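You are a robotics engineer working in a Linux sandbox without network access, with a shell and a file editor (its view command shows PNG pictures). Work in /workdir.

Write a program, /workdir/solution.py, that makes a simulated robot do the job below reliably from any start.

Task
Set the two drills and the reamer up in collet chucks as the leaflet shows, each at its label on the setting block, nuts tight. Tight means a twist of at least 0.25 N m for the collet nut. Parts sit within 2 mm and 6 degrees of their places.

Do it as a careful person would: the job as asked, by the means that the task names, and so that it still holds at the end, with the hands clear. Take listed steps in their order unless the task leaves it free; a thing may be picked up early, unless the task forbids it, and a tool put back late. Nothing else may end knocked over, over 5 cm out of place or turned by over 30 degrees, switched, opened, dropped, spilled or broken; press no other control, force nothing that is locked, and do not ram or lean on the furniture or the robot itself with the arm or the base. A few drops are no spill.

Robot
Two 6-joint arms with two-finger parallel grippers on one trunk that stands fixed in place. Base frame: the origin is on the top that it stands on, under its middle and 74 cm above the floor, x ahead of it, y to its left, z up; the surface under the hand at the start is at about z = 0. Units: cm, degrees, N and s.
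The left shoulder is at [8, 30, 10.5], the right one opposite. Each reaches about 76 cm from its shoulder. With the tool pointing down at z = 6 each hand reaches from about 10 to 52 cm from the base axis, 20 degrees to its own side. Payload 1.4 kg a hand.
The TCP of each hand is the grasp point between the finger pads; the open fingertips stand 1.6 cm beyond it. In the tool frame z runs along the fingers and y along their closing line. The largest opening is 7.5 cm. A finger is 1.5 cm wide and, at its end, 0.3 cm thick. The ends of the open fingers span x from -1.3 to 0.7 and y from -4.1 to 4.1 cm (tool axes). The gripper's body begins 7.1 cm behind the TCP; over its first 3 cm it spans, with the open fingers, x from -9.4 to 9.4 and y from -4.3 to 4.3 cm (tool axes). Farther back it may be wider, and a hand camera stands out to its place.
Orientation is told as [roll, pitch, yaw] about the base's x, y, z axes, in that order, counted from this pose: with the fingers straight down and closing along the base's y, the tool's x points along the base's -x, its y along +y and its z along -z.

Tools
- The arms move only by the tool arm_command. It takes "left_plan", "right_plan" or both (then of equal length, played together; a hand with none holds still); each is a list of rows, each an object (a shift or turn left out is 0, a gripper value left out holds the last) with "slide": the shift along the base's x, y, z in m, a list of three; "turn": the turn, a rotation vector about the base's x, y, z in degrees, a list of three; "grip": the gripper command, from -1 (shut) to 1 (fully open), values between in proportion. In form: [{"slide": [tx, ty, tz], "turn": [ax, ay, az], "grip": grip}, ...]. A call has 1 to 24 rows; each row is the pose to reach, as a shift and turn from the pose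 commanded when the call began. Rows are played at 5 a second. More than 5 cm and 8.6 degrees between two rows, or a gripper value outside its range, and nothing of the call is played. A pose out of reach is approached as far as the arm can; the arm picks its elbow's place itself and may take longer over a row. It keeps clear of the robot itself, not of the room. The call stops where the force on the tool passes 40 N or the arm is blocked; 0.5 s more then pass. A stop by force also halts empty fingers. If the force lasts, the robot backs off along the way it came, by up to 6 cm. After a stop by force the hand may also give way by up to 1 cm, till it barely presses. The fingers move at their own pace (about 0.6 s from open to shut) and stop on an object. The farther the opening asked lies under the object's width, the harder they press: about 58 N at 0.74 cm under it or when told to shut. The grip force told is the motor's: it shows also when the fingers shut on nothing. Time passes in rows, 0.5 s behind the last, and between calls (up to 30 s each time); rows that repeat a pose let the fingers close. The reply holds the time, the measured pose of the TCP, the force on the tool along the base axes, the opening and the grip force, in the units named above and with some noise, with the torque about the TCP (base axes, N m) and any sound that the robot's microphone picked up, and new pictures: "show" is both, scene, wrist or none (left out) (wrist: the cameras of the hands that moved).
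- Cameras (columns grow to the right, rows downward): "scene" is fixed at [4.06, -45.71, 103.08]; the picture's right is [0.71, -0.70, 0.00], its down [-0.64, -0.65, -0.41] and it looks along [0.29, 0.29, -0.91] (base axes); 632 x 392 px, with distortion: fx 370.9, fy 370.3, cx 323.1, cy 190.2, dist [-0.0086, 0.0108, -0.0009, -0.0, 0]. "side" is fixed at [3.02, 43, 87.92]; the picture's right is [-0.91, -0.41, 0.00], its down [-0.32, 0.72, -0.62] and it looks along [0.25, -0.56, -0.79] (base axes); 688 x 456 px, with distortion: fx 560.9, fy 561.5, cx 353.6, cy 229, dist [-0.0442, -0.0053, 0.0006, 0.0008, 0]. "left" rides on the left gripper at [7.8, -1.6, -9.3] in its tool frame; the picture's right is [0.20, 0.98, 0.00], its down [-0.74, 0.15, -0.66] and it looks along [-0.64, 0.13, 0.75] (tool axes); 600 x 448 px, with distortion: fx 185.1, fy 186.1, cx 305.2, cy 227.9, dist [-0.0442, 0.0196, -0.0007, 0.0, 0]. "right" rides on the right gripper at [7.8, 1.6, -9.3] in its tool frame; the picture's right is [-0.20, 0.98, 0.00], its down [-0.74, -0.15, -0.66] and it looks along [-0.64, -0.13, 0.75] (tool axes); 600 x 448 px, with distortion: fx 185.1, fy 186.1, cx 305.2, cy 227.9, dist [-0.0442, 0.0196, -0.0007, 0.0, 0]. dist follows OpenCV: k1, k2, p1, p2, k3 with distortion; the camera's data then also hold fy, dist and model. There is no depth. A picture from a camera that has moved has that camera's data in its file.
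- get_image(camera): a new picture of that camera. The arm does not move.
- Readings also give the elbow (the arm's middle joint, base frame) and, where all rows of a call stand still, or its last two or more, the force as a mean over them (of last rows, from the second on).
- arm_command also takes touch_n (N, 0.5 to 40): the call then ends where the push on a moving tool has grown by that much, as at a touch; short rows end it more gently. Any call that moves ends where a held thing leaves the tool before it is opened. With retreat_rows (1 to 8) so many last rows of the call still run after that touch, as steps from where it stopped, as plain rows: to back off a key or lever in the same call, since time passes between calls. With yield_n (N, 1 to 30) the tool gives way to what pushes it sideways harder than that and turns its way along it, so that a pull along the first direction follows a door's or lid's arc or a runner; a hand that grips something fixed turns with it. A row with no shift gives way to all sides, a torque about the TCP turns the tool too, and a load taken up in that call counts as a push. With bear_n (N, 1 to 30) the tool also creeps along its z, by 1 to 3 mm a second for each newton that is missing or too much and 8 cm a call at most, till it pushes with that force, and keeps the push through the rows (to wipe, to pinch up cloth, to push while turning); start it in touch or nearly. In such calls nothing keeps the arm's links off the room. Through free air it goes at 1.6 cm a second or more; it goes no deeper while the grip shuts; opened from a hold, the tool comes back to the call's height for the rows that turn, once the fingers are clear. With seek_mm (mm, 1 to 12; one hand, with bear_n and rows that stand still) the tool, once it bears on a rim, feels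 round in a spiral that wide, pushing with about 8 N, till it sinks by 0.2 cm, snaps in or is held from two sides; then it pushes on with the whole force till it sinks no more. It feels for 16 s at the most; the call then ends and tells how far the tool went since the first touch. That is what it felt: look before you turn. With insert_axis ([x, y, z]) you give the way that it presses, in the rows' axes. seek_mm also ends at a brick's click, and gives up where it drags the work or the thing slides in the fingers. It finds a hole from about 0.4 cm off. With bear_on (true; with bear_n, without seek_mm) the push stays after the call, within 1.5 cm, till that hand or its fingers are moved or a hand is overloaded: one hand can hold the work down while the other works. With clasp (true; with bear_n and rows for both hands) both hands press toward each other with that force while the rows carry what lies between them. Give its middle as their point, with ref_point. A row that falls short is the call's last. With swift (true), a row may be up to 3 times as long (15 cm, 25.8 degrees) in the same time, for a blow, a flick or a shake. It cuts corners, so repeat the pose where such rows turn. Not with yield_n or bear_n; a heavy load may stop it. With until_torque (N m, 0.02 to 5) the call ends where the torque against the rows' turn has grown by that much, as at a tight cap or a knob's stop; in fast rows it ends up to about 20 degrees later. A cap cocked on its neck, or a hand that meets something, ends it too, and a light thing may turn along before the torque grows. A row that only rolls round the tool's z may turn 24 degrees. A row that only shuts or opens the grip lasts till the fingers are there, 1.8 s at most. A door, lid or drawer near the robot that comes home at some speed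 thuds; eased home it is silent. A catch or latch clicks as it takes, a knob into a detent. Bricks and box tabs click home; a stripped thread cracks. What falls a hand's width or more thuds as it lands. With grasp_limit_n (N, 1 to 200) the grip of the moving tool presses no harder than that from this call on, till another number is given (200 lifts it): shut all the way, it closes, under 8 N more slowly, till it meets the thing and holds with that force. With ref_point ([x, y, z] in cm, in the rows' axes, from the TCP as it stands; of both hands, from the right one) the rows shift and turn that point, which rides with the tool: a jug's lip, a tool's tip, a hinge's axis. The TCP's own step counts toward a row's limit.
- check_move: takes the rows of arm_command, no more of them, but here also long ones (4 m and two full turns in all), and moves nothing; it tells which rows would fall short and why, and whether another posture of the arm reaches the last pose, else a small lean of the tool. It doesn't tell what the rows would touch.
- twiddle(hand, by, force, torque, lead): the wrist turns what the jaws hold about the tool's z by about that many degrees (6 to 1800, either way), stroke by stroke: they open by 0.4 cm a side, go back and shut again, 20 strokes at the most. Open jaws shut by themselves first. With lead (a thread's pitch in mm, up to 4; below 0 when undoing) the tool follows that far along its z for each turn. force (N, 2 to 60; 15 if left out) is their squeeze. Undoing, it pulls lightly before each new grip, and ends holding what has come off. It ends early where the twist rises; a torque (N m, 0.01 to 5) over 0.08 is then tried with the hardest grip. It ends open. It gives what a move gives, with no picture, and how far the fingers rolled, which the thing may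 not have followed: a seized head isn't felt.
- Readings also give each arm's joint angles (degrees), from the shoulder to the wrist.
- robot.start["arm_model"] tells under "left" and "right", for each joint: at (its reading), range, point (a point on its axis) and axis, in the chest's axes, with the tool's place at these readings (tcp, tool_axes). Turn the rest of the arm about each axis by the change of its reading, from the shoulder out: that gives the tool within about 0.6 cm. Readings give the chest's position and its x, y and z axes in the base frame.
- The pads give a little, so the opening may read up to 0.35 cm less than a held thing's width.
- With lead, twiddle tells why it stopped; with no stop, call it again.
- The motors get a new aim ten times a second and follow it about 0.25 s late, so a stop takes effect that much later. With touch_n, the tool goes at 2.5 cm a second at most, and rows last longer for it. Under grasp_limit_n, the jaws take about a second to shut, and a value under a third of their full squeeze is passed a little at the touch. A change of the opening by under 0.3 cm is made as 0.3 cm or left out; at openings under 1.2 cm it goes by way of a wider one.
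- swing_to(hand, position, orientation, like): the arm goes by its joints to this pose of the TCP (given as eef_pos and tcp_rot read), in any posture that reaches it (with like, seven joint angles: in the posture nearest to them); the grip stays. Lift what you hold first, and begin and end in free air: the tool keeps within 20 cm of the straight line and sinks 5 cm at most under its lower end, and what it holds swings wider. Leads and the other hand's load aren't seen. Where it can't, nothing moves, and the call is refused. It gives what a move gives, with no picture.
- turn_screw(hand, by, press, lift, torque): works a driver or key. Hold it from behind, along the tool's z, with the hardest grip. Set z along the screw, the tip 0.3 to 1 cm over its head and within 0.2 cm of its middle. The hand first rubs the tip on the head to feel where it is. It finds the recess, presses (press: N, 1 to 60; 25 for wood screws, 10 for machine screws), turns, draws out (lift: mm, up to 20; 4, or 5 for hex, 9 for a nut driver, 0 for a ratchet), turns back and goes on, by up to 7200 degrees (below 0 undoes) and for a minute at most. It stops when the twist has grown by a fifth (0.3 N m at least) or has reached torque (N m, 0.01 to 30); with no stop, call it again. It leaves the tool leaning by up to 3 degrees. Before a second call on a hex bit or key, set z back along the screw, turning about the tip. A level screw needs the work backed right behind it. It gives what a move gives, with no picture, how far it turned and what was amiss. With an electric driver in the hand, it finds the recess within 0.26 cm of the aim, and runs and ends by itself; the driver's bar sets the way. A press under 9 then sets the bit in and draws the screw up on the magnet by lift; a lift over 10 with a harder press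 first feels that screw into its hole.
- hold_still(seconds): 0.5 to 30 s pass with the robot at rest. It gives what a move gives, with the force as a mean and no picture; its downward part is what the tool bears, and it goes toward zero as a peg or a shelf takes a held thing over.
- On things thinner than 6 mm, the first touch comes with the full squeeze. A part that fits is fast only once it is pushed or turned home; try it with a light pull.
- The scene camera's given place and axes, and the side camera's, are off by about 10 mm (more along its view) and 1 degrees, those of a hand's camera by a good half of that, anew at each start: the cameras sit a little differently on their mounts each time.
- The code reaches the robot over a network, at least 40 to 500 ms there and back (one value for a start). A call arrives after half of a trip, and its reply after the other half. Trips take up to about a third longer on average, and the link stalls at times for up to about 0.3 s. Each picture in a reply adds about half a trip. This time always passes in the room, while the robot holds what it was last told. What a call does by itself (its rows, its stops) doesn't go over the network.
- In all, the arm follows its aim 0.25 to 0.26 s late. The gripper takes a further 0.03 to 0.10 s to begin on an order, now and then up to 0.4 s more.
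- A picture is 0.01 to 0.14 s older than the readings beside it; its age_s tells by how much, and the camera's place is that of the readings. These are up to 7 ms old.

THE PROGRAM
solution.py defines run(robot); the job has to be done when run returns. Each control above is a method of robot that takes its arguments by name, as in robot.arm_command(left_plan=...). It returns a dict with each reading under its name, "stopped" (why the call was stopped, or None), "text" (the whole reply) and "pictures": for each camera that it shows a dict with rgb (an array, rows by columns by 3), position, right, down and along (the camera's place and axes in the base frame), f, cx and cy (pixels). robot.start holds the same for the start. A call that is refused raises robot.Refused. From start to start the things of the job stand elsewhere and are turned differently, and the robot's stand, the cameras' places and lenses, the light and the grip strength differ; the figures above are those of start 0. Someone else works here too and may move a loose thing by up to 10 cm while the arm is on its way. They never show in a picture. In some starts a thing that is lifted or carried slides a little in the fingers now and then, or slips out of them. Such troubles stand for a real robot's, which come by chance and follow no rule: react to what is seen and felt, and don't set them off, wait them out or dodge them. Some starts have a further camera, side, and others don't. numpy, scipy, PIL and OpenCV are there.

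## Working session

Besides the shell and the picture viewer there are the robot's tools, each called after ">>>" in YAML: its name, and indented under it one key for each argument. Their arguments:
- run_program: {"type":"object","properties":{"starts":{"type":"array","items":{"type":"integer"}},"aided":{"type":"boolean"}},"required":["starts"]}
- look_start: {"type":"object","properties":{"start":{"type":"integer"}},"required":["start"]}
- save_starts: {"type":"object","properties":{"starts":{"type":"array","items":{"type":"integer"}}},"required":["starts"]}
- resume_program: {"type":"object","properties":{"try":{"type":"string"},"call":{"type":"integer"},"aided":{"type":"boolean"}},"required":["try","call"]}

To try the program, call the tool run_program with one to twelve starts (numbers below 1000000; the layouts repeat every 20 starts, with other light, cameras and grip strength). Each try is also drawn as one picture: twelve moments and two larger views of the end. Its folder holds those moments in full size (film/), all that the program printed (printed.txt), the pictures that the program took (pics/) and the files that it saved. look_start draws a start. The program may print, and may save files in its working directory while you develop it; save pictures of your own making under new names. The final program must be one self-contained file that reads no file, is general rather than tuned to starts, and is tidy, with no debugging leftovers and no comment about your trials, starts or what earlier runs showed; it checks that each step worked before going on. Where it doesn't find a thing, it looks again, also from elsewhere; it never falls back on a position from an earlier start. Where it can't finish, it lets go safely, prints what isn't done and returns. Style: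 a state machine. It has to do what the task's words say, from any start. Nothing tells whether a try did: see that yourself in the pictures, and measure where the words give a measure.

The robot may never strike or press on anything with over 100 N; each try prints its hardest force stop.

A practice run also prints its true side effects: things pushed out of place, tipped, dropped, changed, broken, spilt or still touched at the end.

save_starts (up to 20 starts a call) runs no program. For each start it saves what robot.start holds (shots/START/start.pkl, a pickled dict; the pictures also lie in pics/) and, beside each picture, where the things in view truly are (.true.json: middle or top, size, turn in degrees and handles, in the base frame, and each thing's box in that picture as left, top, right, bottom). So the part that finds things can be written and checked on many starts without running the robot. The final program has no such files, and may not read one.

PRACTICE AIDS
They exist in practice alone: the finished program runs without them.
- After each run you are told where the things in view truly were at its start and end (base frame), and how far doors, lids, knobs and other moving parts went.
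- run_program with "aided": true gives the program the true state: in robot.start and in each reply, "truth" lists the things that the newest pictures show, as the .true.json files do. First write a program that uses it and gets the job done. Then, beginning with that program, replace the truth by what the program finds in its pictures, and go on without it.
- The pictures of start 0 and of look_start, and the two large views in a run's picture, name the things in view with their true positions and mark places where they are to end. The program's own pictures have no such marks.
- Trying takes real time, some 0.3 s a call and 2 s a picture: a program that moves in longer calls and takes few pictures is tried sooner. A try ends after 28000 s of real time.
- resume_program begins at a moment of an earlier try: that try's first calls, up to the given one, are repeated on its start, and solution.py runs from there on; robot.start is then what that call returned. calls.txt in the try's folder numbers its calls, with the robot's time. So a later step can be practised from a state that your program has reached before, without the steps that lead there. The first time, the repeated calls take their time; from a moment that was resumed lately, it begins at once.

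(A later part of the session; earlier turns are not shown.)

```bash
cd /workdir && cat src/80_plans.py src/60_paths.py
```

```text
# ---------------------------------------------------------------- choosing how to take and place a part

PITCHES = (8, 15, 25, 35, 45, 53, 60, 75, 90, 105, 118, 128, 140, 155, 170,
           -15, -35, -50, -60, -75, -90, -110, -130, -142, -155)
STAND_OFF, LEAST_GAP, TIGHT_GAP, TIGHT_PLAY = 5.5, 0.3, 0.08, 0.9
STROKE_OPENING, STROKE_STAND_OFF = NUT_HOLD.width + 1.2, 2.5


@cache
def adjusted(shape, hold, pitch, hand):
    """A hold, moved along the part until the fingers miss the rest of it; None if they never do."""
    for rise in (0, 0.3, 0.6, 0.9):
        moved = replace(hold, height=hold.height + rise)
        clouds = [moved.grasp(azimuth, pitch).local(shape.cloud) for azimuth in (0, 45, 90)]
        if hand.gaps(np.vstack(clouds), hold.width + (0.9 if hold.width < 4.3 else 1.3)).min() > 0.28:
            return moved
    return None


def grasps(shape, hold, pose, hand):
    """The grasps that come from above, each no deeper than what the part rests on allows."""
    first = bearing(-pose.R[2]) if abs(pose.axis[2]) < 0.95 else 0
    tips, floor = hand.extremes(hold.opening)[0], max((pose @ shape.corners)[:, 2].min(), 0)
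    for azimuth, pitch in itertools.product(first + np.arange(0, 360, 15), (90, -90) if hold.roll else PITCHES):
        tool = pose @ hold.grasp(azimuth, pitch)
        if tool.axis[2] < -0.45 and abs(tool.R[2, 1]) < 0.55:
            depth = round(hold.depth + max(floor + 0.15 - (tool @ tips)[:, 2].min(), 0) / -tool.axis[2], 1)
            fitted = depth < 1.55 and adjusted(shape, replace(hold, depth=depth), pitch, hand)
            if fitted:
                yield fitted, azimuth, pitch


def strain(arm, tools):
    """A cost for how near some tool poses bring an arm to its limits."""
    postures = [arm.linkage.joints_for(tool) for tool in tools]
    least = min(map(slack, postures))
    if least < 2.5:
        return np.inf
    return 3 / least + 0.5 * (postures[0][5] / 100) ** 2 + 0.5 * ((postures[0][4] - 90) / 50) ** 2


def crowding(room, tools, width, least=LEAST_GAP):
    """A cost for how near some tool poses bring an arm to other things and to its own foot."""
    postures = [room.arm.linkage.joints_for(tool) for tool in tools]
    gap = min(room.gap(q, width) for q in postures)
    if gap < least:
        return np.inf
    return max(0.7 / gap - 0.35, 0) + 6 * max(2.2 - min(room.own_gaps(q, width)[0] for q in postures), 0)


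def cheapest(options):
    """Of (first cost, functions for further costs, item), the least total cost and its item."""
    best = np.inf, None
    for cost, further, item in sorted(options, key=lambda option: option[0]):
        for each in further:
            cost += each() if cost < best[0] else 0
        if cost < best[0]:
            best = cost, item
    return best


@dataclass
class Transfer:
    """One arm takes a part with a grasp and sets it down in a seat."""
    arm: Arm
    part: Part
    hold: Hold
    grasp: Pose
    seat: Seat
    planned: Pose
    spin: float = 0.0

    def taking(self):
        """The grasp follows the part's place and axis, but not its spin."""
        pose = self.part.pose
        return Pose(pose.p, turning(self.planned.axis, pose.axis) @ self.planned.R) @ self.grasp

    def placing(self, lift):
        return self.seat.pose(self.spin, lift) @ self.part.placement.inverse

    @property
    def above(self):
        return self.seat.misfit(self.part)[1]

    @property
    def droops(self):
        """Whether the part's weight may swing it between the pads."""
        return self.part.shape is CHUCK and self.planned.axis[2] < 0.9

    @property
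    def outdated(self):
        """Whether the part lies otherwise than planned for; the spin of a lying one is too unsure to count."""
        pose = self.part.pose
        distance, degrees = self.planned.gap(pose)
        return distance > 1 or (degrees if pose.axis[2] > 0.9 else angle(pose.axis, self.planned.axis)) > 8


@dataclass
class Push:
    """One arm shifts a part with its shut fingertips, from a pose behind the part's centre."""
    arm: Arm
    part: Part
    behind: Pose
    shift: np.ndarray

    def taking(self):
        return self.behind.shifted(self.part.centre)


class Planner:
    """Chooses arms, grasps, resting places and viewpoints, shunning the tool poses that have failed."""

    def __init__(self, chart):
        self.chart, self.cell = chart, chart.cell
        self.shunned = []

    def shun(self, tool):
        return sum(2 * np.exp(-norm(np.divide(tool.gap(other), (4, 25))) ** 2) for other in self.shunned)

    def effort(self, arm, tools):
        cost = strain(arm, tools)
        return cost + self.shun(tools[0]) if cost < np.inf else cost

    def lift_for(self, kind, pose):
        """How far a part has to rise to be free of its hole and of the bench."""
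        if any(norm(berth.place - pose.p) < 1 for berth in self.chart.berths(kind)):
            return 5.2 if kind is CHUCK_KIND else 4.2
        return 2.5

    def takings(self, part, pose, holds, least_gap=LEAST_GAP):
        """Ways to take a part: a first cost, a function for the cost of crowding, the arm, the hold and its angles."""
        lift, options = self.lift_for(part.kind, pose), []
        for arm in self.cell.arms:
            room = Room(arm, [part], alone=True)
            for hold, azimuth, pitch in (each for basic in holds for each in grasps(part.shape, basic, pose, arm.hand.shape)):
                tool = pose @ hold.grasp(azimuth, pitch)
                tools = [tool, backed(tool, 2.5), backed(tool, STAND_OFF), tool.shifted(Z * lift)]
                cost = self.effort(arm, tools) + abs(tool.R[2, 1]) * (pose.axis[2] < 0.9) + 2 * (hold.play == TIGHT_PLAY)
                cost += abs(hold.height - part.shape.centre[2]) / 4
                if cost < np.inf:
                    options.append((cost, cache(partial(crowding, room, tools, hold.opening, least_gap)), arm, hold, azimuth, pitch))
        return options

    def placing(self, room, seat, grasp, hold, least_gap=LEAST_GAP):
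        """The least cost of setting down a part that is grasped so, and the spin for it."""
        options = []
        for spin in seat.spins:
            low, high = (seat.pose(spin, lift) @ grasp for lift in (0, seat.entry + 1.5))
            tools = [low, high, backed(low, 3.5)]
            cost = self.effort(room.arm, tools) if low.axis[2] < 0.1 else np.inf
            options.append((cost, [partial(crowding, room, tools, hold.opening, least_gap)], spin))
        return cheapest(options)

    def room_at(self, arm, part, seat):
        return Room(arm, [part, *self.chart.stack(seat.station)], alone=True)

    def direct(self, part, pose, seat, takings):
        """The least cost of bringing a part from a pose to a seat in one go, and the way to do it."""
        rooms, options = {arm: self.room_at(arm, part, seat) for arm in self.cell.arms}, []

        @cache
        def placing(arm, hold, azimuth, pitch):
            return self.placing(rooms[arm], seat, hold.grasp(azimuth, pitch), hold)[0]

        for cost, crowded, arm, hold, azimuth, pitch in takings:
            grasp = hold.grasp(azimuth, pitch)
            slant = abs(pitch - 10) if seat.carrier else angle(pose.R @ grasp.axis, -Z)
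            further = crowded, partial(placing, arm, hold, azimuth if len(seat.spins) < 3 else 0, pitch)
            options.append((cost + min(slant / 35, slant / 100 + 0.9) ** 2, further[::-1 if seat.carrier else 1],
                            Transfer(arm, part, hold, grasp, seat, pose)))
        return cheapest(options)

    def free_spots(self, part, near):
        """Some free spots in the middle of the bench, the roomiest and nearest first."""
        spots = grid((18, 44), (-50, 26), 4)
        free = np.minimum(Room(self.cell.right, [part], alone=True).tree.query(spots + 2 * Z)[0], 11)
        order = np.argsort(np.linalg.norm(spots - near, axis=1) / 8 - free)
        chosen = []
        for spot in spots[order][free[order] > 6.5]:
            if len(chosen) < 6 and all(norm(spot - other) > 9 for other in chosen):
                chosen.append(spot)
        return chosen

    def rests(self, part, leans):
        """Seats on the bench: upright; lying, let go with the upper end raised by each of the leans; upside down."""
        shape = part.shape
        spots = self.free_spots(part, (part.centre + self.chart.block.centre) / 2)
        lying = nearest_rest(shape, ON_SIDE).pose.R

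        def resting(spot, R):
            return Pose(spot - (R @ shape.centre) * (1, 1, 0) - Z * (shape.corners @ R[2]).min(), R)

        def standing(R):
            poses = [resting(spot, R) for spot in spots if shape is NUT or shape in COLLETS]
            return [Seat(pose, settled=pose) for pose in poses]

        yield from standing(np.eye(3))
        for lean, spot, heading in itertools.product(leans, spots, range(0, 360, 45)):
            let_go, settled = (resting(spot, about(Z, heading) @ about(X, -each) @ lying) for each in (lean, 0))
            yield Seat(let_go, settled=settled)
        yield from standing(about(X, 180))

    def onward(self, part, pose, seats):
        """The cheapest move from a pose into one of the seats; the earlier ones are preferred."""
        best, takings = (np.inf, None), self.takings(part, pose, part.kind.holds[:1])
        for rank, seat in enumerate(self.chart.vacant(seats, part)):
            extra = 1.2 * rank + 1.5 * (seat.station is None)
            if extra < best[0]:
                cost, transfer = self.direct(part, pose, seat, takings)
                best = min(best, (cost + extra, transfer), key=lambda option: option[0])
        return best

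    def relay(self, part):
        """A first leg to a rest on the bench from which the part can be brought further, or which has more room."""
        holds = [*part.kind.holds, *(replace(hold, play=TIGHT_PLAY) for hold in part.kind.holds)]
        takings = self.takings(part, part.pose, holds, TIGHT_GAP)
        seats = self.chart.perches(part.kind) or self.chart.seats(part.kind)
        inverted, best = part.pose.axis[2] < -0.7, (np.inf, None)
        for rest in self.rests(part, (0, -12, -24) if inverted else (0,)):
            first, transfer = self.direct(part, part.pose, rest, takings)
            if first < best[0]:
                second = min(self.onward(part, rest.settled, seats)[0], 30) + rest.pose().gap(rest.settled)[1] / 20
                best = min(best, (first + second, transfer), key=lambda option: option[0])
                if best[0] < 7 or second < 4:
                    break
        return best[1]

    def transfer(self, kind):
        """The next move toward setting in a part of this kind, or None. Fallen ones go first."""
        seats = self.chart.seats(kind) + self.chart.perches(kind)
        parts = [part for part in self.chart.loose if part.kind is kind]
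        parts.sort(key=lambda part: apart(part.centre, self.chart.block.centre))
        fallen = [part for part in parts if part.pose.axis[2] < 0.9 or part.pose.p[2] > 1.2]
        for group in [[part] for part in fallen] + [[part for part in parts if part not in fallen]]:
            options = (self.onward(part, part.pose, seats) for part in group)
            transfer = min(options, key=lambda option: option[0], default=(0, None))[1]
            if transfer:
                return transfer
        return next(filter(None, map(self.relay, parts)), None)

    def push(self, part):
        """A push that brings a part from where it cannot be taken toward where it can, or None."""
        shape, pose, options = part.shape, part.pose, []
        cloud, rooms = pose @ shape.cloud, [Room(arm, [part], alone=True) for arm in self.cell.arms]
        aim = Pose(part.centre - Z * min(part.centre[2] - cloud[:, 2].min() - 0.35, 0.5))
        angles = itertools.product((0, 90, -90), range(0, 360, 30), (0, 20, 35, 50, 60, -25))
        tools = [aim @ Hold(0, 1.55, 0, roll).grasp(azimuth, pitch) for roll, azimuth, pitch in angles]

        @cache
        def prospect(*shift):
            gaps = [rooms[0].load_gap(shape, pose.shifted(vec(*shift) * share + Z * 0.3)) for share in np.linspace(0, 1, 9)]
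            if min(gaps) < min(gaps[0], 0) - 0.2:
                return np.inf
            takings = self.takings(part, pose.shifted(shift), part.kind.holds)
            return min(cheapest((cost, [crowded], None) for cost, crowded, *_ in takings)[0], 9) + norm(vec(*shift)) / 4

        for room, tool, heading in itertools.product(rooms, tools, bearing(pose.axis) + np.arange(0, 360, 30)):
            way = about(Z, heading) @ X
            starts = (tool.shifted(-way * back) for back in np.arange(0.5, shape.reach + 2.5, 0.5))
            start = strain(room.arm, [tool]) < np.inf and next(
                (start for start in starts if room.arm.hand.shape.gaps(start.local(cloud), 0).min() > 0.3), None)
            for shift in (way * 3, way * 7) if start else ():
                start = start.shifted(Z * max(0.25 - (start @ HandShape.TIP.corners)[:, 2].min(), 0))
                stops = [start, start.shifted(shift / 2), start.shifted(shift), backed(start, STAND_OFF)]
                further = partial(crowding, room, stops, 0, 0.2), partial(prospect, *shift)
                options.append((self.effort(room.arm, stops), further, Push(room.arm, part, start.shifted(-part.centre), shift)))
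        return cheapest(options)[1]

    def destination(self, move, giving_up):
        """The move, with a seat and a spin for the part as it now lies in the fingers: as planned, or any other."""
        part, chart = move.part, self.chart
        others = chart.vacant(chart.seats(part.kind) + chart.perches(part.kind), part) if move.seat.carrier else []
        for seat in itertools.chain([] if giving_up else [move.seat, *others], self.rests(part, (0, 15, 30, 45, 60, 90))):
            room = self.room_at(move.arm, part, seat)
            room.load = None
            finer = replace(seat, spins=range(0, 360, 5)) if seat.spins == Seat.spins else seat
            spin = self.placing(room, finer, part.placement.inverse, move.hold, TIGHT_GAP)[1]
            if spin is not None:
                return replace(move, seat=seat, spin=spin)
        return None

    def stroke(self, nut):
        """The arm, the pitch and the first and last azimuth of the widest stroke for turning a nut."""
        options, centre = [], Pose(nut.pose.p)
        for arm in self.cell.arms:
            room = Room(arm, self.chart.stack(nut.station), alone=True)
            azimuths = bearing(nut.centre - foot(arm.side)) + np.arange(-100, 101, 10)
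            for pitch in (0, 8, 15, 25, 35, 45):
                span = []
                for azimuth in azimuths:
                    tools = [centre.shifted(Z * lift) @ NUT_HOLD.grasp(azimuth, pitch) for lift in (0.3, -0.7)]
                    free = strain(arm, tools) < 1.6 and crowding(room, tools, STROKE_OPENING) < 0.6
                    span = span[-15:] + [azimuth] if free else []
                    if len(span) > 3:
                        middle = centre @ NUT_HOLD.grasp(np.mean(span), pitch)
                        cost = pitch / 6 - len(span) + 2 * self.effort(arm, [backed(middle, STROKE_STAND_OFF)])
                        options.append((cost, (), (arm, pitch, span[-1], span[0])))
        return cheapest(options)[1]

    def vantage(self, point, distance, eyes):
        """An arm and a tool pose from which to see a point, unlike the earlier eyes if that can be."""
        around = point + ring(1.2, 0.5, 6)[:, :3]
        options = []

        def covered(eye):
            return 6 * self.cell.behind_things(eye, around).mean()

        for arm in self.cell.arms:
            room = Room(arm, alone=True)
            for azimuth, pitch, more in itertools.product(range(0, 360, 20), (0, 15, 30, 45, 60), (0, 4, 10, 20)):
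                tool = Pose(point) @ Hold(0, distance + more, 0).grasp(azimuth, pitch)
                eye = tool @ arm.camera.placement.p
                alike = sum(max(1 - angle(eye - point, other - point) / 45, 0) for other in eyes)
                cost = self.effort(arm, [tool]) + 3 * alike + pitch / 40 + more / 8 if tool.p[2] > 11.5 else np.inf
                options.append((cost, [partial(covered, eye), partial(crowding, room, [tool], 7.5, 1.2)], (arm, tool)))
        return cheapest(options)[1]

    def outpost(self, move):
        """A tool pose from which the idle hand sees a part over its seat, across the view of the hand that holds it."""
        holder, arm, seat = move.arm, move.arm.other, move.seat
        point = seat.pose(0, seat.entry + 1).p
        upright, sight = point + np.outer((-0.5, 0.5, 1.5, 2.5), Z), bearing(holder.camera.pose.p - point)
        room, own, options = Room(arm), [move.part, *self.chart.stack(seat.station)], []
        others = [part.centre - point for part in self.chart.parts if part.station is not None and part not in own]

        def covered(eye):
            in_line = any(abs(cross(unit(eye - point), other)[2]) < 2.2 for other in others)
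            return 1.5 * in_line + 6 * (self.cell.behind_things(eye, upright, own) | holder.hides(eye, upright)).mean()

        def in_the_way(tool):
            gap = min(room.hand_gap(tool.shifted(way * 6), 7.5) for way in (Z, holder.pose.axis))
            return 0 if gap > 1 else np.inf

        for azimuth, pitch, distance in itertools.product(range(0, 360, 15), (35, 45, 55, 62), (11, 14, 18, 24)):
            tool = Pose(point) @ Hold(0, distance, 0).grasp(azimuth, pitch)
            eye = tool @ arm.camera.placement.p
            cost = self.effort(arm, [tool]) + 5 * np.cos((bearing(eye - point) - sight) * DEG) ** 2
            further = partial(covered, eye), partial(crowding, room, [tool], 7.5, 2), partial(in_the_way, tool)
            options.append((cost + distance / 8 - pitch / 60 + 1, further, tool))
        return cheapest(options)[1]


# ---------------------------------------------------------------- moving without touching

LEAFLET_MARGIN = 1.0


def facing_out(side, heading, radius, height, tilt=0.0, roll=0.0):
    """A tool pose at a bearing and distance from an arm's foot, leaning outward by so much."""
    R = about(Z, heading)
    return Pose(foot(side) + R @ vec(radius, 0, height), R @ about(Y, -tilt) @ about(Z, roll) @ DOWN)


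def parking(arm):
    return facing_out(arm.side, arm.side * 70, 19, 19, 8)


def backed(tool, distance):
    return tool.shifted(-tool.axis * distance)


class Room:
    """What one arm has to keep clear of, as a cloud of points. Working alone, it has the other arm parked."""

    def __init__(self, arm, but=(), alone=False):
        self.arm, self.load, other = arm, arm.held, arm.other
        tool, places, _ = other.linkage.solve(joints_for(other.side, parking(other)) if alone else other.linkage.q)
        things = [thing for thing in arm.cell.things if thing not in but and thing is not arm.held]
        clouds = [link_balls(tool, places), tool @ HandShape.BALLS, *(thing.pose @ thing.shape.cloud for thing in things)]
        radii = [Arm.LINK_RADIUS + 2] * 2 + [LEAFLET_MARGIN * (thing.shape is LEAFLET) for thing in things]
        self.points, self.radii = np.vstack(clouds), np.repeat(radii, [len(cloud) for cloud in clouds])
        self.tree = cKDTree(self.points)

    def hand_gap(self, tool, width):
        """Least distance from the gripper to anything; the fingertips may come closer to the bench."""
        shape = self.arm.hand.shape
        near = self.tree.query_ball_point(tool @ vec(-1, 0, -8), 17)
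        gaps = shape.gaps(tool.local(self.points[near]), width) - self.radii[near]
        tips, rest = (tool.p[2] + (corners @ tool.R[2]).min() for corners in shape.extremes(width))
        return min(gaps.min(initial=5), 3 * tips, rest)

    def load_gap(self, shape, pose):
        near = self.tree.query_ball_point(pose @ shape.centre, shape.reach + 4)
        points = pose.local(self.points[near])
        gaps = np.min([solid.distance(points) for solid in shape.solids], 0) - self.radii[near]
        return min(gaps.min(initial=5), (shape.corners @ pose.R[2]).min() + pose.p[2])

    def link_gap(self, tool, places):
        balls = link_balls(tool, places)[5:]
        distance, nearest = self.tree.query(balls)
        return min((distance - self.radii[nearest]).min(), balls[:, 2].min()) - Arm.LINK_RADIUS + 1

    def own_gaps(self, q, width):
        """How far the gripper is from its own arm's foot, and from its upper arm."""
        tool, places, _ = chain(self.arm.side, q)
        tips, rest = (tool @ corners for corners in self.arm.hand.shape.extremes(width))
        column = places[0], places[0] + 8 * Z
        return min(off_line(tips, *column) - 5.2, off_line(rest, *column) - 6.2), off_line(rest, *places[1:3]) - 3.3

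    def gap(self, q, width):
        tool, places, _ = self.arm.linkage.solve(q)
        load = self.load_gap(self.load.shape, tool @ self.load.placement) if self.load else 5
        return min(self.hand_gap(tool, width), self.link_gap(tool, places), *self.own_gaps(q, width), load)

    def sweep(self, a, b):
        """Postures from one to another, a row apart."""
        poses = [chain(self.arm.side, a + (b - a) * share)[0] for share in np.linspace(0, 1, 7)]
        gaps = np.array([p.gap(q) for p, q in zip(poses, poses[1:])]).max(0) * 6
        count = int(max(gaps[0] / 3.6, gaps[1] / 7.0, np.abs(b - a).max() / 9)) + 1
        return [a + (b - a) * (i + 1) / count for i in range(count)]

    def route(self, goal, width, growth, floor):
        """Postures that lead to a goal, with room and height that grow so fast away from both ends; or None."""
        start, rng = self.arm.linkage.q, np.random.default_rng(1)
        ends = [(chain(self.arm.side, q)[0], self.gap(q, width)) for q in (start, goal)]
        known, limit = {}, min(slack(start), 0) - 1

        def roomy(q):
            tool = chain(self.arm.side, q)[0]
            grown = [growth * max(tool.gap(end) @ vec(1, 0.15) - 3, 0) - 0.25 for end, _ in ends]
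            need = min(2.2, *(gap + more for (_, gap), more in zip(ends, grown)))
            height = min(floor, *(end.p[2] + 2 * more for (end, _), more in zip(ends, grown)))
            return slack(q) > limit and tool.p[2] >= height and self.gap(q, width) >= need

        def free(a, b):
            key = (*a, *b)
            if key not in known:
                rows = np.array([a, *self.sweep(a, b)])
                known[key] = all(map(roomy, rows[1:])) and all(map(roomy, (rows[1:] + rows[:-1]) / 2))
            return known[key]

        def raised(q):
            tool = chain(self.arm.side, q)[0]
            backed = [joints_for(self.arm.side, tool.shifted(way * 4)) for way in (Z, -tool.axis)]
            return [q] + [np.clip(q + vec(0, -lift, 0, 0, 0, 0), JOINT_MIN + 3, None) for lift in (7, 15, 28)] + \
                [each for each in backed if slack(each) > 0] + [vec(q[0], -25, 100, 70, 90, q[5])]

        ways = [[start, a, b, goal] for a in raised(start) for b in raised(goal)]
        ways.sort(key=lambda way: sum(np.linalg.norm((a - b) * (1, 1.5, 1, 0.5, 0.4, 0.3)) for a, b in zip(way, way[1:])))
        for _ in range(60):
            a, b = (raised(q)[rng.integers(4)] + rng.normal(0, 1, 6) * (10, 8, 10, 10, 15, 25) for q in (start, goal))
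            ways.append([start, a, vec(a[0], -25, 100, 70, 90, a[5]), vec(b[0], -25, 100, 70, 90, b[5]), b, goal])
        for way in ways:
            legs = [(a, b) for a, b in zip(way, way[1:]) if np.abs(a - b).max() > 1e-6]
            if all(slack(q) > limit for q in way) and all(free(a, b) for a, b in legs):
                return [q for a, b in legs for q in self.sweep(a, b)] or [goal]
        return None


def travel(arm, goal, opening=None, **options):
    """Take the hand through free air to a pose."""
    q = arm.linkage.joints_for(goal)
    demands = ((0.2, 0), (0.05, 0)) if arm.held else ((0.2, 13.5), (0.2, 0), (0.05, 0))
    routes = (Room(arm).route(q, max(arm.width, opening or 0), *demand) for demand in demands if slack(q) > -1)
    rows = next(filter(None, routes), None)
    if rows is None:
        raise Setback(f'no free way for the {arm.name} arm')
    before = [arm.linkage.q, *rows][-2]
    reply = arm.play([*rows[:-1], before + (q - before) * 0.7, q, q], opening, **options)
    if reply['stopped'] or arm.pose.gap(goal)[0] > 3:
        raise Setback(f'the {arm.name} arm was held up on its way')


def retreat(arm, way, least, most, **options):
    """Move the hand straight, as far as the arm can: by the least distance, and on until it has room."""
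    room, goal = Room(arm, alone=True), arm.pose

    def gap(tool):
        return room.load_gap(arm.held.shape, tool @ arm.held.placement) if arm.held else room.hand_gap(tool, 7.5)

    for distance in np.arange(0.5, most + 0.1, 0.5):
        further = arm.pose.shifted(way * distance)
        if slack(arm.linkage.joints_for(further)) < 1 or distance > least and gap(goal) > 1.2:
            break
        goal = further
    arm.glide(goal, 1.5, **options)


def withdraw(arm, least, **options):
    retreat(arm, -arm.pose.axis, least, 8, **options)


def park(arm):
    if arm.pose.gap(parking(arm))[0] > 3:
        travel(arm, parking(arm), 7.5)
```

```bash
cd /workdir && cat src/50_cell.py src/70_chart.py
```

```text
# ---------------------------------------------------------------- the robot in its cell

class Setback(Exception):
    """A step did not go as it should."""


def camera_pose(picture):
    axes = np.array([picture['right'], picture['down'], picture['along']], float).T
    left, _, right = np.linalg.svd(axes)
    return Pose(picture['position'], left @ right)


def link_balls(tool, places):
    """Centres of balls that cover an arm's links, from the shoulder to the gripper's body."""
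    stops = [*places[1:5], tool @ vec(-4.4, 0, -11)]
    return np.vstack([np.linspace(a, b, n, endpoint=False) for a, b, n in zip(stops, stops[1:], (7, 7, 2, 2))])


def near_rays(eye, points, centres, radius):
    """Which lines of sight pass within a radius of any of the centres."""
    sights, centres = points - eye, np.atleast_2d(centres) - eye
    lengths = (sights ** 2).sum(1)[:, None]
    dots = sights @ centres.T
    share = np.clip(dots / lengths, 0, 1)
    return ((centres ** 2).sum(1) - 2 * share * dots + share ** 2 * lengths < radius ** 2).any(1)


class Arm:
    """One arm: its readings, where its hand truly is, and its commands in true poses."""
    LINK_RADIUS = 4.6

    def __init__(self, cell, name):
        self.cell, self.name, self.side = cell, name, SIDES[name]
        self.linkage = Linkage(cell.kalman, self.side)
        self.hand = Thing(cell.kalman, 'hand', HandShape(self.side), Pose(), np.zeros(6), self.linkage)
        self.read(cell.robot.start)
        mount = self.reading.inverse @ camera_pose(cell.robot.start['pictures'][name])
        self.camera = Camera(cell.kalman, name, mount, spread_of((0.45, 0.45, 0.6), 0.45), self.linkage)
        self.aim, self.held = self.reading, None

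    @property
    def pose(self):
        return self.linkage.pose

    @property
    def other(self):
        return self.cell.left if self is self.cell.right else self.cell.right

    @property
    def width(self):
        return self.hand.shape.width

    @property
    def balls(self):
        return link_balls(self.pose, self.linkage.places)

    def hides(self, eye, points, own=False):
        """Which points the arm hides from another camera, or its hand from its own."""
        hidden = np.zeros(len(points), bool) if own else near_rays(eye, points, [*self.balls, self.camera.pose.p], 5.6)
        near = near_rays(eye, points, self.pose @ vec(-4, 0, -8), 15)
        if near.any():
            hidden[near] |= self.hand.shape.hides(self.pose.local(eye), self.pose.local(points[near]), 0.12 if own else 1)
        return hidden

    def read(self, reply):
        roll, pitch, yaw = reply[self.name + '_tcp_rot']
        self.reading = Pose(reply[self.name + '_eef_pos'], about(Z, yaw) @ about(Y, pitch) @ about(X, roll) @ DOWN)
        self.hand.shape.width = reply[self.name + '_width']
        self.force = np.array(reply.get(self.name + '_mean force', reply[self.name + '_contact_force']), float)
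        self.torque = np.array(reply[self.name + '_wrist_torque'], float)
        q = joints_for(self.side, self.reading)
        self.linkage.move_to(np.delete(reply[self.name + '_joint angles'], 2) if q is None else q)

    def play(self, postures, opening=None, gain=1.0, show='none', **options):
        """Run through joint postures, one a row, making up for this share of the arm's present lag."""
        aims = [chain(self.side, q)[0] for q in postures]
        while aims:
            base, rows = self.aim.toward(self.reading, gain), []
            count = int(max(np.divide(base.gap(aims[0]), (4.5, 8)))) + 1
            aims = [base.toward(aims[0], (i + 1) / count) for i in range(count)] + aims[1:]
            while aims and len(rows) < 24:
                self.aim = aims.pop(0)
                rows.append({'slide': ((self.aim.p - base.p) / 100).tolist(),
                             'turn': (rotation_vector(self.aim.R @ base.R.T) / DEG).tolist()})
                if opening is not None:
                    rows[-1]['grip'] = float(np.clip(opening / 3.75 - 1, -1, 1))
            reply = self.cell.take(self.cell.robot.arm_command(
                **{self.name + '_plan': rows}, show='none' if aims else show, **options))
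            if reply['stopped']:
                self.aim, aims = self.reading, []
        if self.held and not self.held.hold.fits(self.width):
            raise Setback(f'the {self.held.name} has slipped out of the fingers')
        return reply

    def postures(self, poses):
        postures = [self.linkage.joints_for(pose) for pose in poses]
        if min(map(slack, postures)) < min(slack(self.linkage.q), 0) - 1:
            raise Setback(f'the {self.name} arm cannot reach along its way')
        return postures

    def glide(self, goal, step=2.5, rests=2, **options):
        """Go straight to a pose."""
        distance, degrees = self.pose.gap(goal)
        count = int(max(distance / step, degrees / 6)) + 1
        poses = [self.pose.toward(goal, (i + 1) / count) for i in range(count)]
        return self.play(self.postures(poses + [goal] * rests), **options)

    def grip(self, opening, **options):
        return self.play([self.linkage.q] * 3, opening, **options)


class Cell:
    """The robot, the things around it, and all that is known about where they are."""

    def __init__(self, robot):
        self.robot, self.kalman, self.things = robot, Filter(), []
        self.arms = [Arm(self, name) for name in SIDES]
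        self.left, self.right = self.arms
        self.cameras = {arm.name: arm.camera for arm in self.arms}
        for name, picture in robot.start['pictures'].items():
            if name not in self.cameras:
                self.cameras[name] = Camera(self.kalman, name, camera_pose(picture), spread_of((0.9, 0.9, 1.3), 0.7))
        self.add('stand', ROBOT_STAND, Pose(), np.zeros(6))
        self.views = {}
        self.take(robot.start)

    def take(self, reply):
        for arm in self.arms:
            if arm.name + '_eef_pos' in reply:
                arm.read(reply)
        self.views = {name: View(self.cameras[name], picture, self.posture)
                      for name, picture in (reply.get('pictures') or {}).items()}
        return reply

    def picture(self, name):
        if name not in self.views:
            self.take(self.robot.get_image(camera=name))
        return self.views[name]

    @property
    def posture(self):
        return [(arm.linkage.q, arm.linkage.errors[18:].copy(), arm.width) for arm in self.arms]

    def recall(self, views):
        """Go through earlier pictures, each with the arms as they stood for it."""
        now = self.posture
        for view in [*views, None]:
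            for arm, (q, play, width) in zip(self.arms, view.posture if view else now):
                arm.linkage.move_to(q, play)
                arm.hand.shape.width = width
            if view:
                yield view

    def add(self, name, shape, pose, deviations):
        self.things.append(Thing(self.kalman, name, shape, pose, deviations))
        return self.things[-1]

    def hidden(self, camera, points, but=()):
        """Which points of the base frame the camera cannot see for hands, arms and things."""
        eye = camera.pose.p
        behind_arms = [arm.hides(eye, points, camera is arm.camera) for arm in self.arms if arm.hand not in but]
        return np.any([*behind_arms, self.behind_things(eye, points, but)], 0)

    def behind_things(self, eye, points, but=()):
        hidden = np.zeros(len(points), bool)
        for thing in self.things:
            if thing not in but:
                pose = thing.pose
                near = near_rays(eye, points, pose @ thing.shape.centre, thing.shape.reach)
                for solid in thing.shape.solids if near.any() else ():
                    hidden[near] |= solid.hides(pose.local(eye), pose.local(points[near]), -0.03)
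        return hidden

    def align(self, view, thing):
        """Lay a thing's outline over a picture. Gives the fit and the means to accept it."""
        camera = view.camera
        jacobian = np.linalg.solve(thing.pose.twists(), thing.jacobian() - camera.jacobian())
        spread = self.kalman.spread(jacobian)

        # To its own hand's camera the foot of a held tool looks like the rim of the hole under it.
        footless = thing.shape in TOOLS and any(arm.held is thing and arm.camera is camera for arm in self.arms)

        def hidden(pose, points):
            covered = self.hidden(camera, camera.pose @ pose @ points, [thing]) | footless * (points[:, 2] < 0.6)
            for solid in thing.shape.solids:
                covered |= solid.hides(pose.local(np.zeros(3)), points, -0.07)
            return covered

        fit = Aligner(view, thing.shape, camera.pose.inverse @ thing.pose, spread, hidden).run()
        return fit, lambda: self.kalman.absorb(jacobian, spread, fit)

    def measure(self, view, thing, least=0.5):
        """Improve the belief by a thing's look in a picture; None if it is not seen there."""
        fit, accept = self.align(view, thing)
        if fit is None or fit.support < least or fit.length < 25:
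            return None
        accept()
        return fit

    def track(self, view, thing, leeway, least, steps=(Pose(),)):
        """Measure a thing that may have made one of the steps and moved by about the leeway."""
        def allow(step):
            self.kalman.loosen(thing.slot, leeway)
            thing.change(step)

        def rating(step):
            with self.kalman.supposing():
                allow(step)
                return merit(self.align(view, thing)[0])

        ratings = [rating(step) for step in steps]
        if max(ratings) > max(merit(self.align(view, thing)[0]) + 0.08, least):
            allow(steps[np.argmax(ratings)])
        return self.measure(view, thing, least)


# ---------------------------------------------------------------- keeping track of things

class Part(Thing):
    """A chuck, collet, tool or nut."""

    def __init__(self, kalman, kind):
        super().__init__(kalman, kind.name, kind.shape, Pose(), np.zeros(6))
        self.kind = kind
        self.hold = None       # how the fingers have it
        self.station = None    # the label at which it has been set in
        self.turned = 0.0      # how far a nut has been screwed on
        self.tight = False
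        self.right_way = 0.0   # the evidence that it is believed the right way round

    @property
    def spins(self):
        """The turns about its axis that a picture from afar does not tell apart."""
        return [Pose(R=about(Z, spin)) for spin in ((0, 26, -26, 52, -52, 78, -78) if self.shape is CHUCK else (0,))]


@dataclass
class Seat:
    """Where a part is to be set down: in the block, in a chuck, or for a while on the bench."""
    placement: Pose
    entry: float = 0.5
    spins: tuple = tuple(range(0, 360, 15))
    carrier: Thing = None
    station: int = None
    settled: Pose = None    # on the bench: how the part ends when it is let go

    def pose(self, spin=0, lift=0.0):
        pose = self.carrier.pose @ self.placement if self.carrier else self.placement
        return Pose(pose.p + Z * lift, pose.R @ about(Z, spin))

    @property
    def place(self):
        return self.pose().p

    def misfit(self, part):
        """How far a part is beside the seat, how far above it, and how much it leans."""
        seat, pose = self.pose(), part.pose
        return apart(pose.p, seat.p), (pose.p - seat.p)[2], angle(pose.axis, seat.axis)

    def holds(self, part):
        aside, above, lean = self.misfit(part)
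        return aside < 0.7 and abs(above) < (1.2 if part.shape in TOOLS else 0.4) and lean < 7


class Chart:
    """The block, the stands and the parts, as far as they have been found."""

    def __init__(self, cell):
        self.cell = cell
        self.fixed, self.overviews = {}, []
        self.parts = [Part(cell.kalman, kind) for step in STEPS for kind in step]

    @property
    def block(self):
        return self.fixed.get(BLOCK)

    @property
    def stands(self):
        return [self.fixed[shape] for shape in (TOOL_STAND, CHUCK_STAND) if shape in self.fixed]

    @property
    def loose(self):
        return [part for part in self.parts if part.station is None and part in self.cell.things]

    @property
    def missing(self):
        return [part for part in self.parts if part not in self.cell.things]

    @property
    def slack_nuts(self):
        return [part for part in self.parts if part.kind is NUT_KIND and part.station is not None and not part.tight]

    def stack(self, station):
        """The parts set in at a label, from the chuck upward."""
        return [part for part in self.parts if part.station == station and station is not None]

    def seats(self, kind):
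        """The empty seats that are ready for a part of this kind."""
        seats = []
        for station in range(3):
            stack = self.stack(station)
            if self.block and len(stack) < len(STEPS) and STEPS[len(stack)][station] is kind:
                socket = Pose(((station - 1) * SOCKET_PITCH, 0, BLOCK_TOP - SHANK))
                seats.append(Seat(Pose(Z * kind.seat), kind.entry, carrier=stack[0], station=station) if stack else
                             Seat(socket, kind.entry, (0, 180), self.block, station))
        return sorted(seats, key=lambda seat: seat.place[1])

    def perches(self, kind):
        """Where a chuck can wait in an empty socket, turned so that its flange rests on the rails."""
        rise, spins = BLOCK.RAIL_TOP - BLOCK_TOP, tuple(spin for spin in Seat.spins if spin % 180)
        return [Seat(seat.placement.shifted(Z * rise), seat.entry - rise, spins, self.block)
                for seat in self.seats(kind) if kind is CHUCK_KIND]

    def berths(self, kind):
        """Every place where a part of this kind may stand in something."""
        return self.holes(kind.shape) + self.seats(kind) + self.perches(kind)

    def vacant(self, seats, but=None):
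        return [seat for seat in seats
                if all(apart(part.pose.p, seat.place) > 2 for part in self.loose if part is not but)]

    def holes(self, shape):
        """Where a part of this shape may stand in a stand."""
        stand = self.fixed.get(CHUCK_STAND if shape is CHUCK else TOOL_STAND)
        holes = CHUCK_HOLES if shape is CHUCK else TOOL_HOLES if shape in TOOLS else COLLET_HOLES
        return [Seat(Pose(hole), carrier=stand) for hole in holes] if stand and shape is not NUT else []

    def ground(self, points):
        """The height of whatever stands on the bench at these points."""
        heights = np.zeros(len(points))
        for thing in self.cell.things:
            for solid in thing.shape.solids if thing.shape not in (LEAFLET, WALL) else ():
                heights = np.maximum(heights, Solid(thing.pose @ solid.corners).tops(points * (1, 1, 0)))
        return heights

    def at_rest(self, shape, pose):
        """Whether a shape lies or stands level, on the bench or on something flat."""
        lowest, ground = (pose @ shape.corners)[:, 2].min(), self.ground((pose @ shape.centre)[None])[0]
        return min(lowest, abs(lowest - ground)) < 0.3 and abs(pose.axis[2] - nearest_rest(shape, pose.R).pose.axis[2]) < 0.03

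    def handy(self, places, radius):
        """Which places lie within a radius of the block and on this side of the wall."""
        walls = [thing.pose.local(places)[..., 1] < -1 for thing in self.cell.things if thing.shape is WALL]
        return np.all([apart(places, self.block.centre) < radius, *walls], 0)

    def admit(self, part, pose):
        """Enter a part at a found pose; an upright one stands in a hole or on the bench."""
        shape, upright = part.shape, pose.axis[2] > 0.99
        self.cell.things = [thing for thing in self.cell.things if thing is not part]
        lean = vec(1, 1, 0) * (2 if shape is CHUCK or shape in TOOLS else 0.2)
        berth = min((berth for berth in self.berths(part.kind) if apart(berth.place, pose.p) < 1.6),
                    key=lambda berth: norm(berth.place - pose.p), default=None)
        if upright and berth:
            R = berth.carrier.pose.R.T @ pose.R
            part.put(Pose(berth.placement.p, R), doubt(shape, R, (0.12, 0.12, 0.03), lean, 12, Z), berth.carrier)
        elif upright and pose.p[2] < 0.5:
            part.put(Pose(pose.p * (1, 1, 0), pose.R), doubt(shape, pose.R, (0.5, 0.5, 0.03), lean, 12))
        else:
            rise, tilt = (0.15 if shape is CHUCK else 0.06, 2) if self.at_rest(shape, pose) else (0.4, 8)
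            part.put(pose, doubt(shape, pose.R, (0.5, 0.5, rise), (tilt, tilt, 8), 12))
        self.cell.things.append(part)

    def settle(self, part, seat):
        """Enter a part as standing in a seat; a perched chuck keeps its spin."""
        placement = seat.placement
        if seat.station is None:
            R = seat.carrier.pose.R.T @ part.pose.R
            placement = Pose(placement.p, turning(R[:, 2], Z) @ R)
        part.put(placement, doubt(part.shape, placement.R, (0.08, 0.08, 0.03), 0.5, 2), seat.carrier)
        part.station = seat.station

    def seated(self, part):
        """Whether a part is found standing in one of its seats, as which it is then entered."""
        for seat in self.seats(part.kind) + self.perches(part.kind):
            if seat.holds(part):
                self.settle(part, seat)
                return True
        return False

    def forget(self, thing):
        if thing in self.cell.things:
            self.cell.things.remove(thing)
        if thing in self.parts:
            thing.put(thing.pose, np.zeros(6))
            thing.station, thing.turned, thing.tight, thing.right_way = None, 0.0, False, 0.0
        else:
            del self.fixed[thing.shape]

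    def bearings(self, view):
        """Correct the camera's place by the fingers and by the large things in its picture."""
        for arm in self.cell.arms:
            if view.camera is arm.camera:
                self.cell.measure(view, arm.hand, 0.55)
        if self.block:
            slant = angle(view.eye - self.block.centre, Z)
            self.cell.measure(view, self.block, np.interp(slant, (58, 66), (0.55, 0.44)))
        for stand in sorted(self.stands, key=lambda stand: norm(stand.centre - view.eye)):
            self.cell.measure(view, stand, 0.55)
        view.posture = self.cell.posture
        return view

    def look(self, arm):
        return self.bearings(self.cell.picture(arm.name))

    def resemblance(self, view, part):
        """How well the colours in a picture agree with a part's believed place; a tool may mirror any colour."""
        score = likeness([Sight(self.cell, view, [part])], part.shape, part.pose.R, part.pose.p[None])[0]
        return max(score, 0) if part.shape in TOOLS else score

    def read_ends(self, view, part):
        """Turn the belief about a nut or a lying tool round if the pictures so far show it the other way."""
        if part.shape is NUT or part.shape in TOOLS and part.pose.axis[2] < 0.95:
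            part.right_way += (knurling if part.shape is NUT else fluting)(self.cell, view, part)
            if part.right_way < -0.2:
                self.admit(part, part.pose @ Pose(2 * part.shape.centre, about(X, 180)))
                part.right_way *= -1

    def recognise(self, view, part, lenience):
        """Whether a close picture shows a loose part at about its place, which it then corrects."""
        leeway = doubt(part.shape, part.pose.R, (0.8, 0.8, 0.05), (2, 2, 6), 8)
        fit = self.cell.track(view, part, leeway, 0.3 - lenience / 3, part.spins)
        if not fit or fit.support + self.resemblance(view, part) < part.kind.least + 0.1 - lenience:
            return False
        self.read_ends(view, part)
        return True
```

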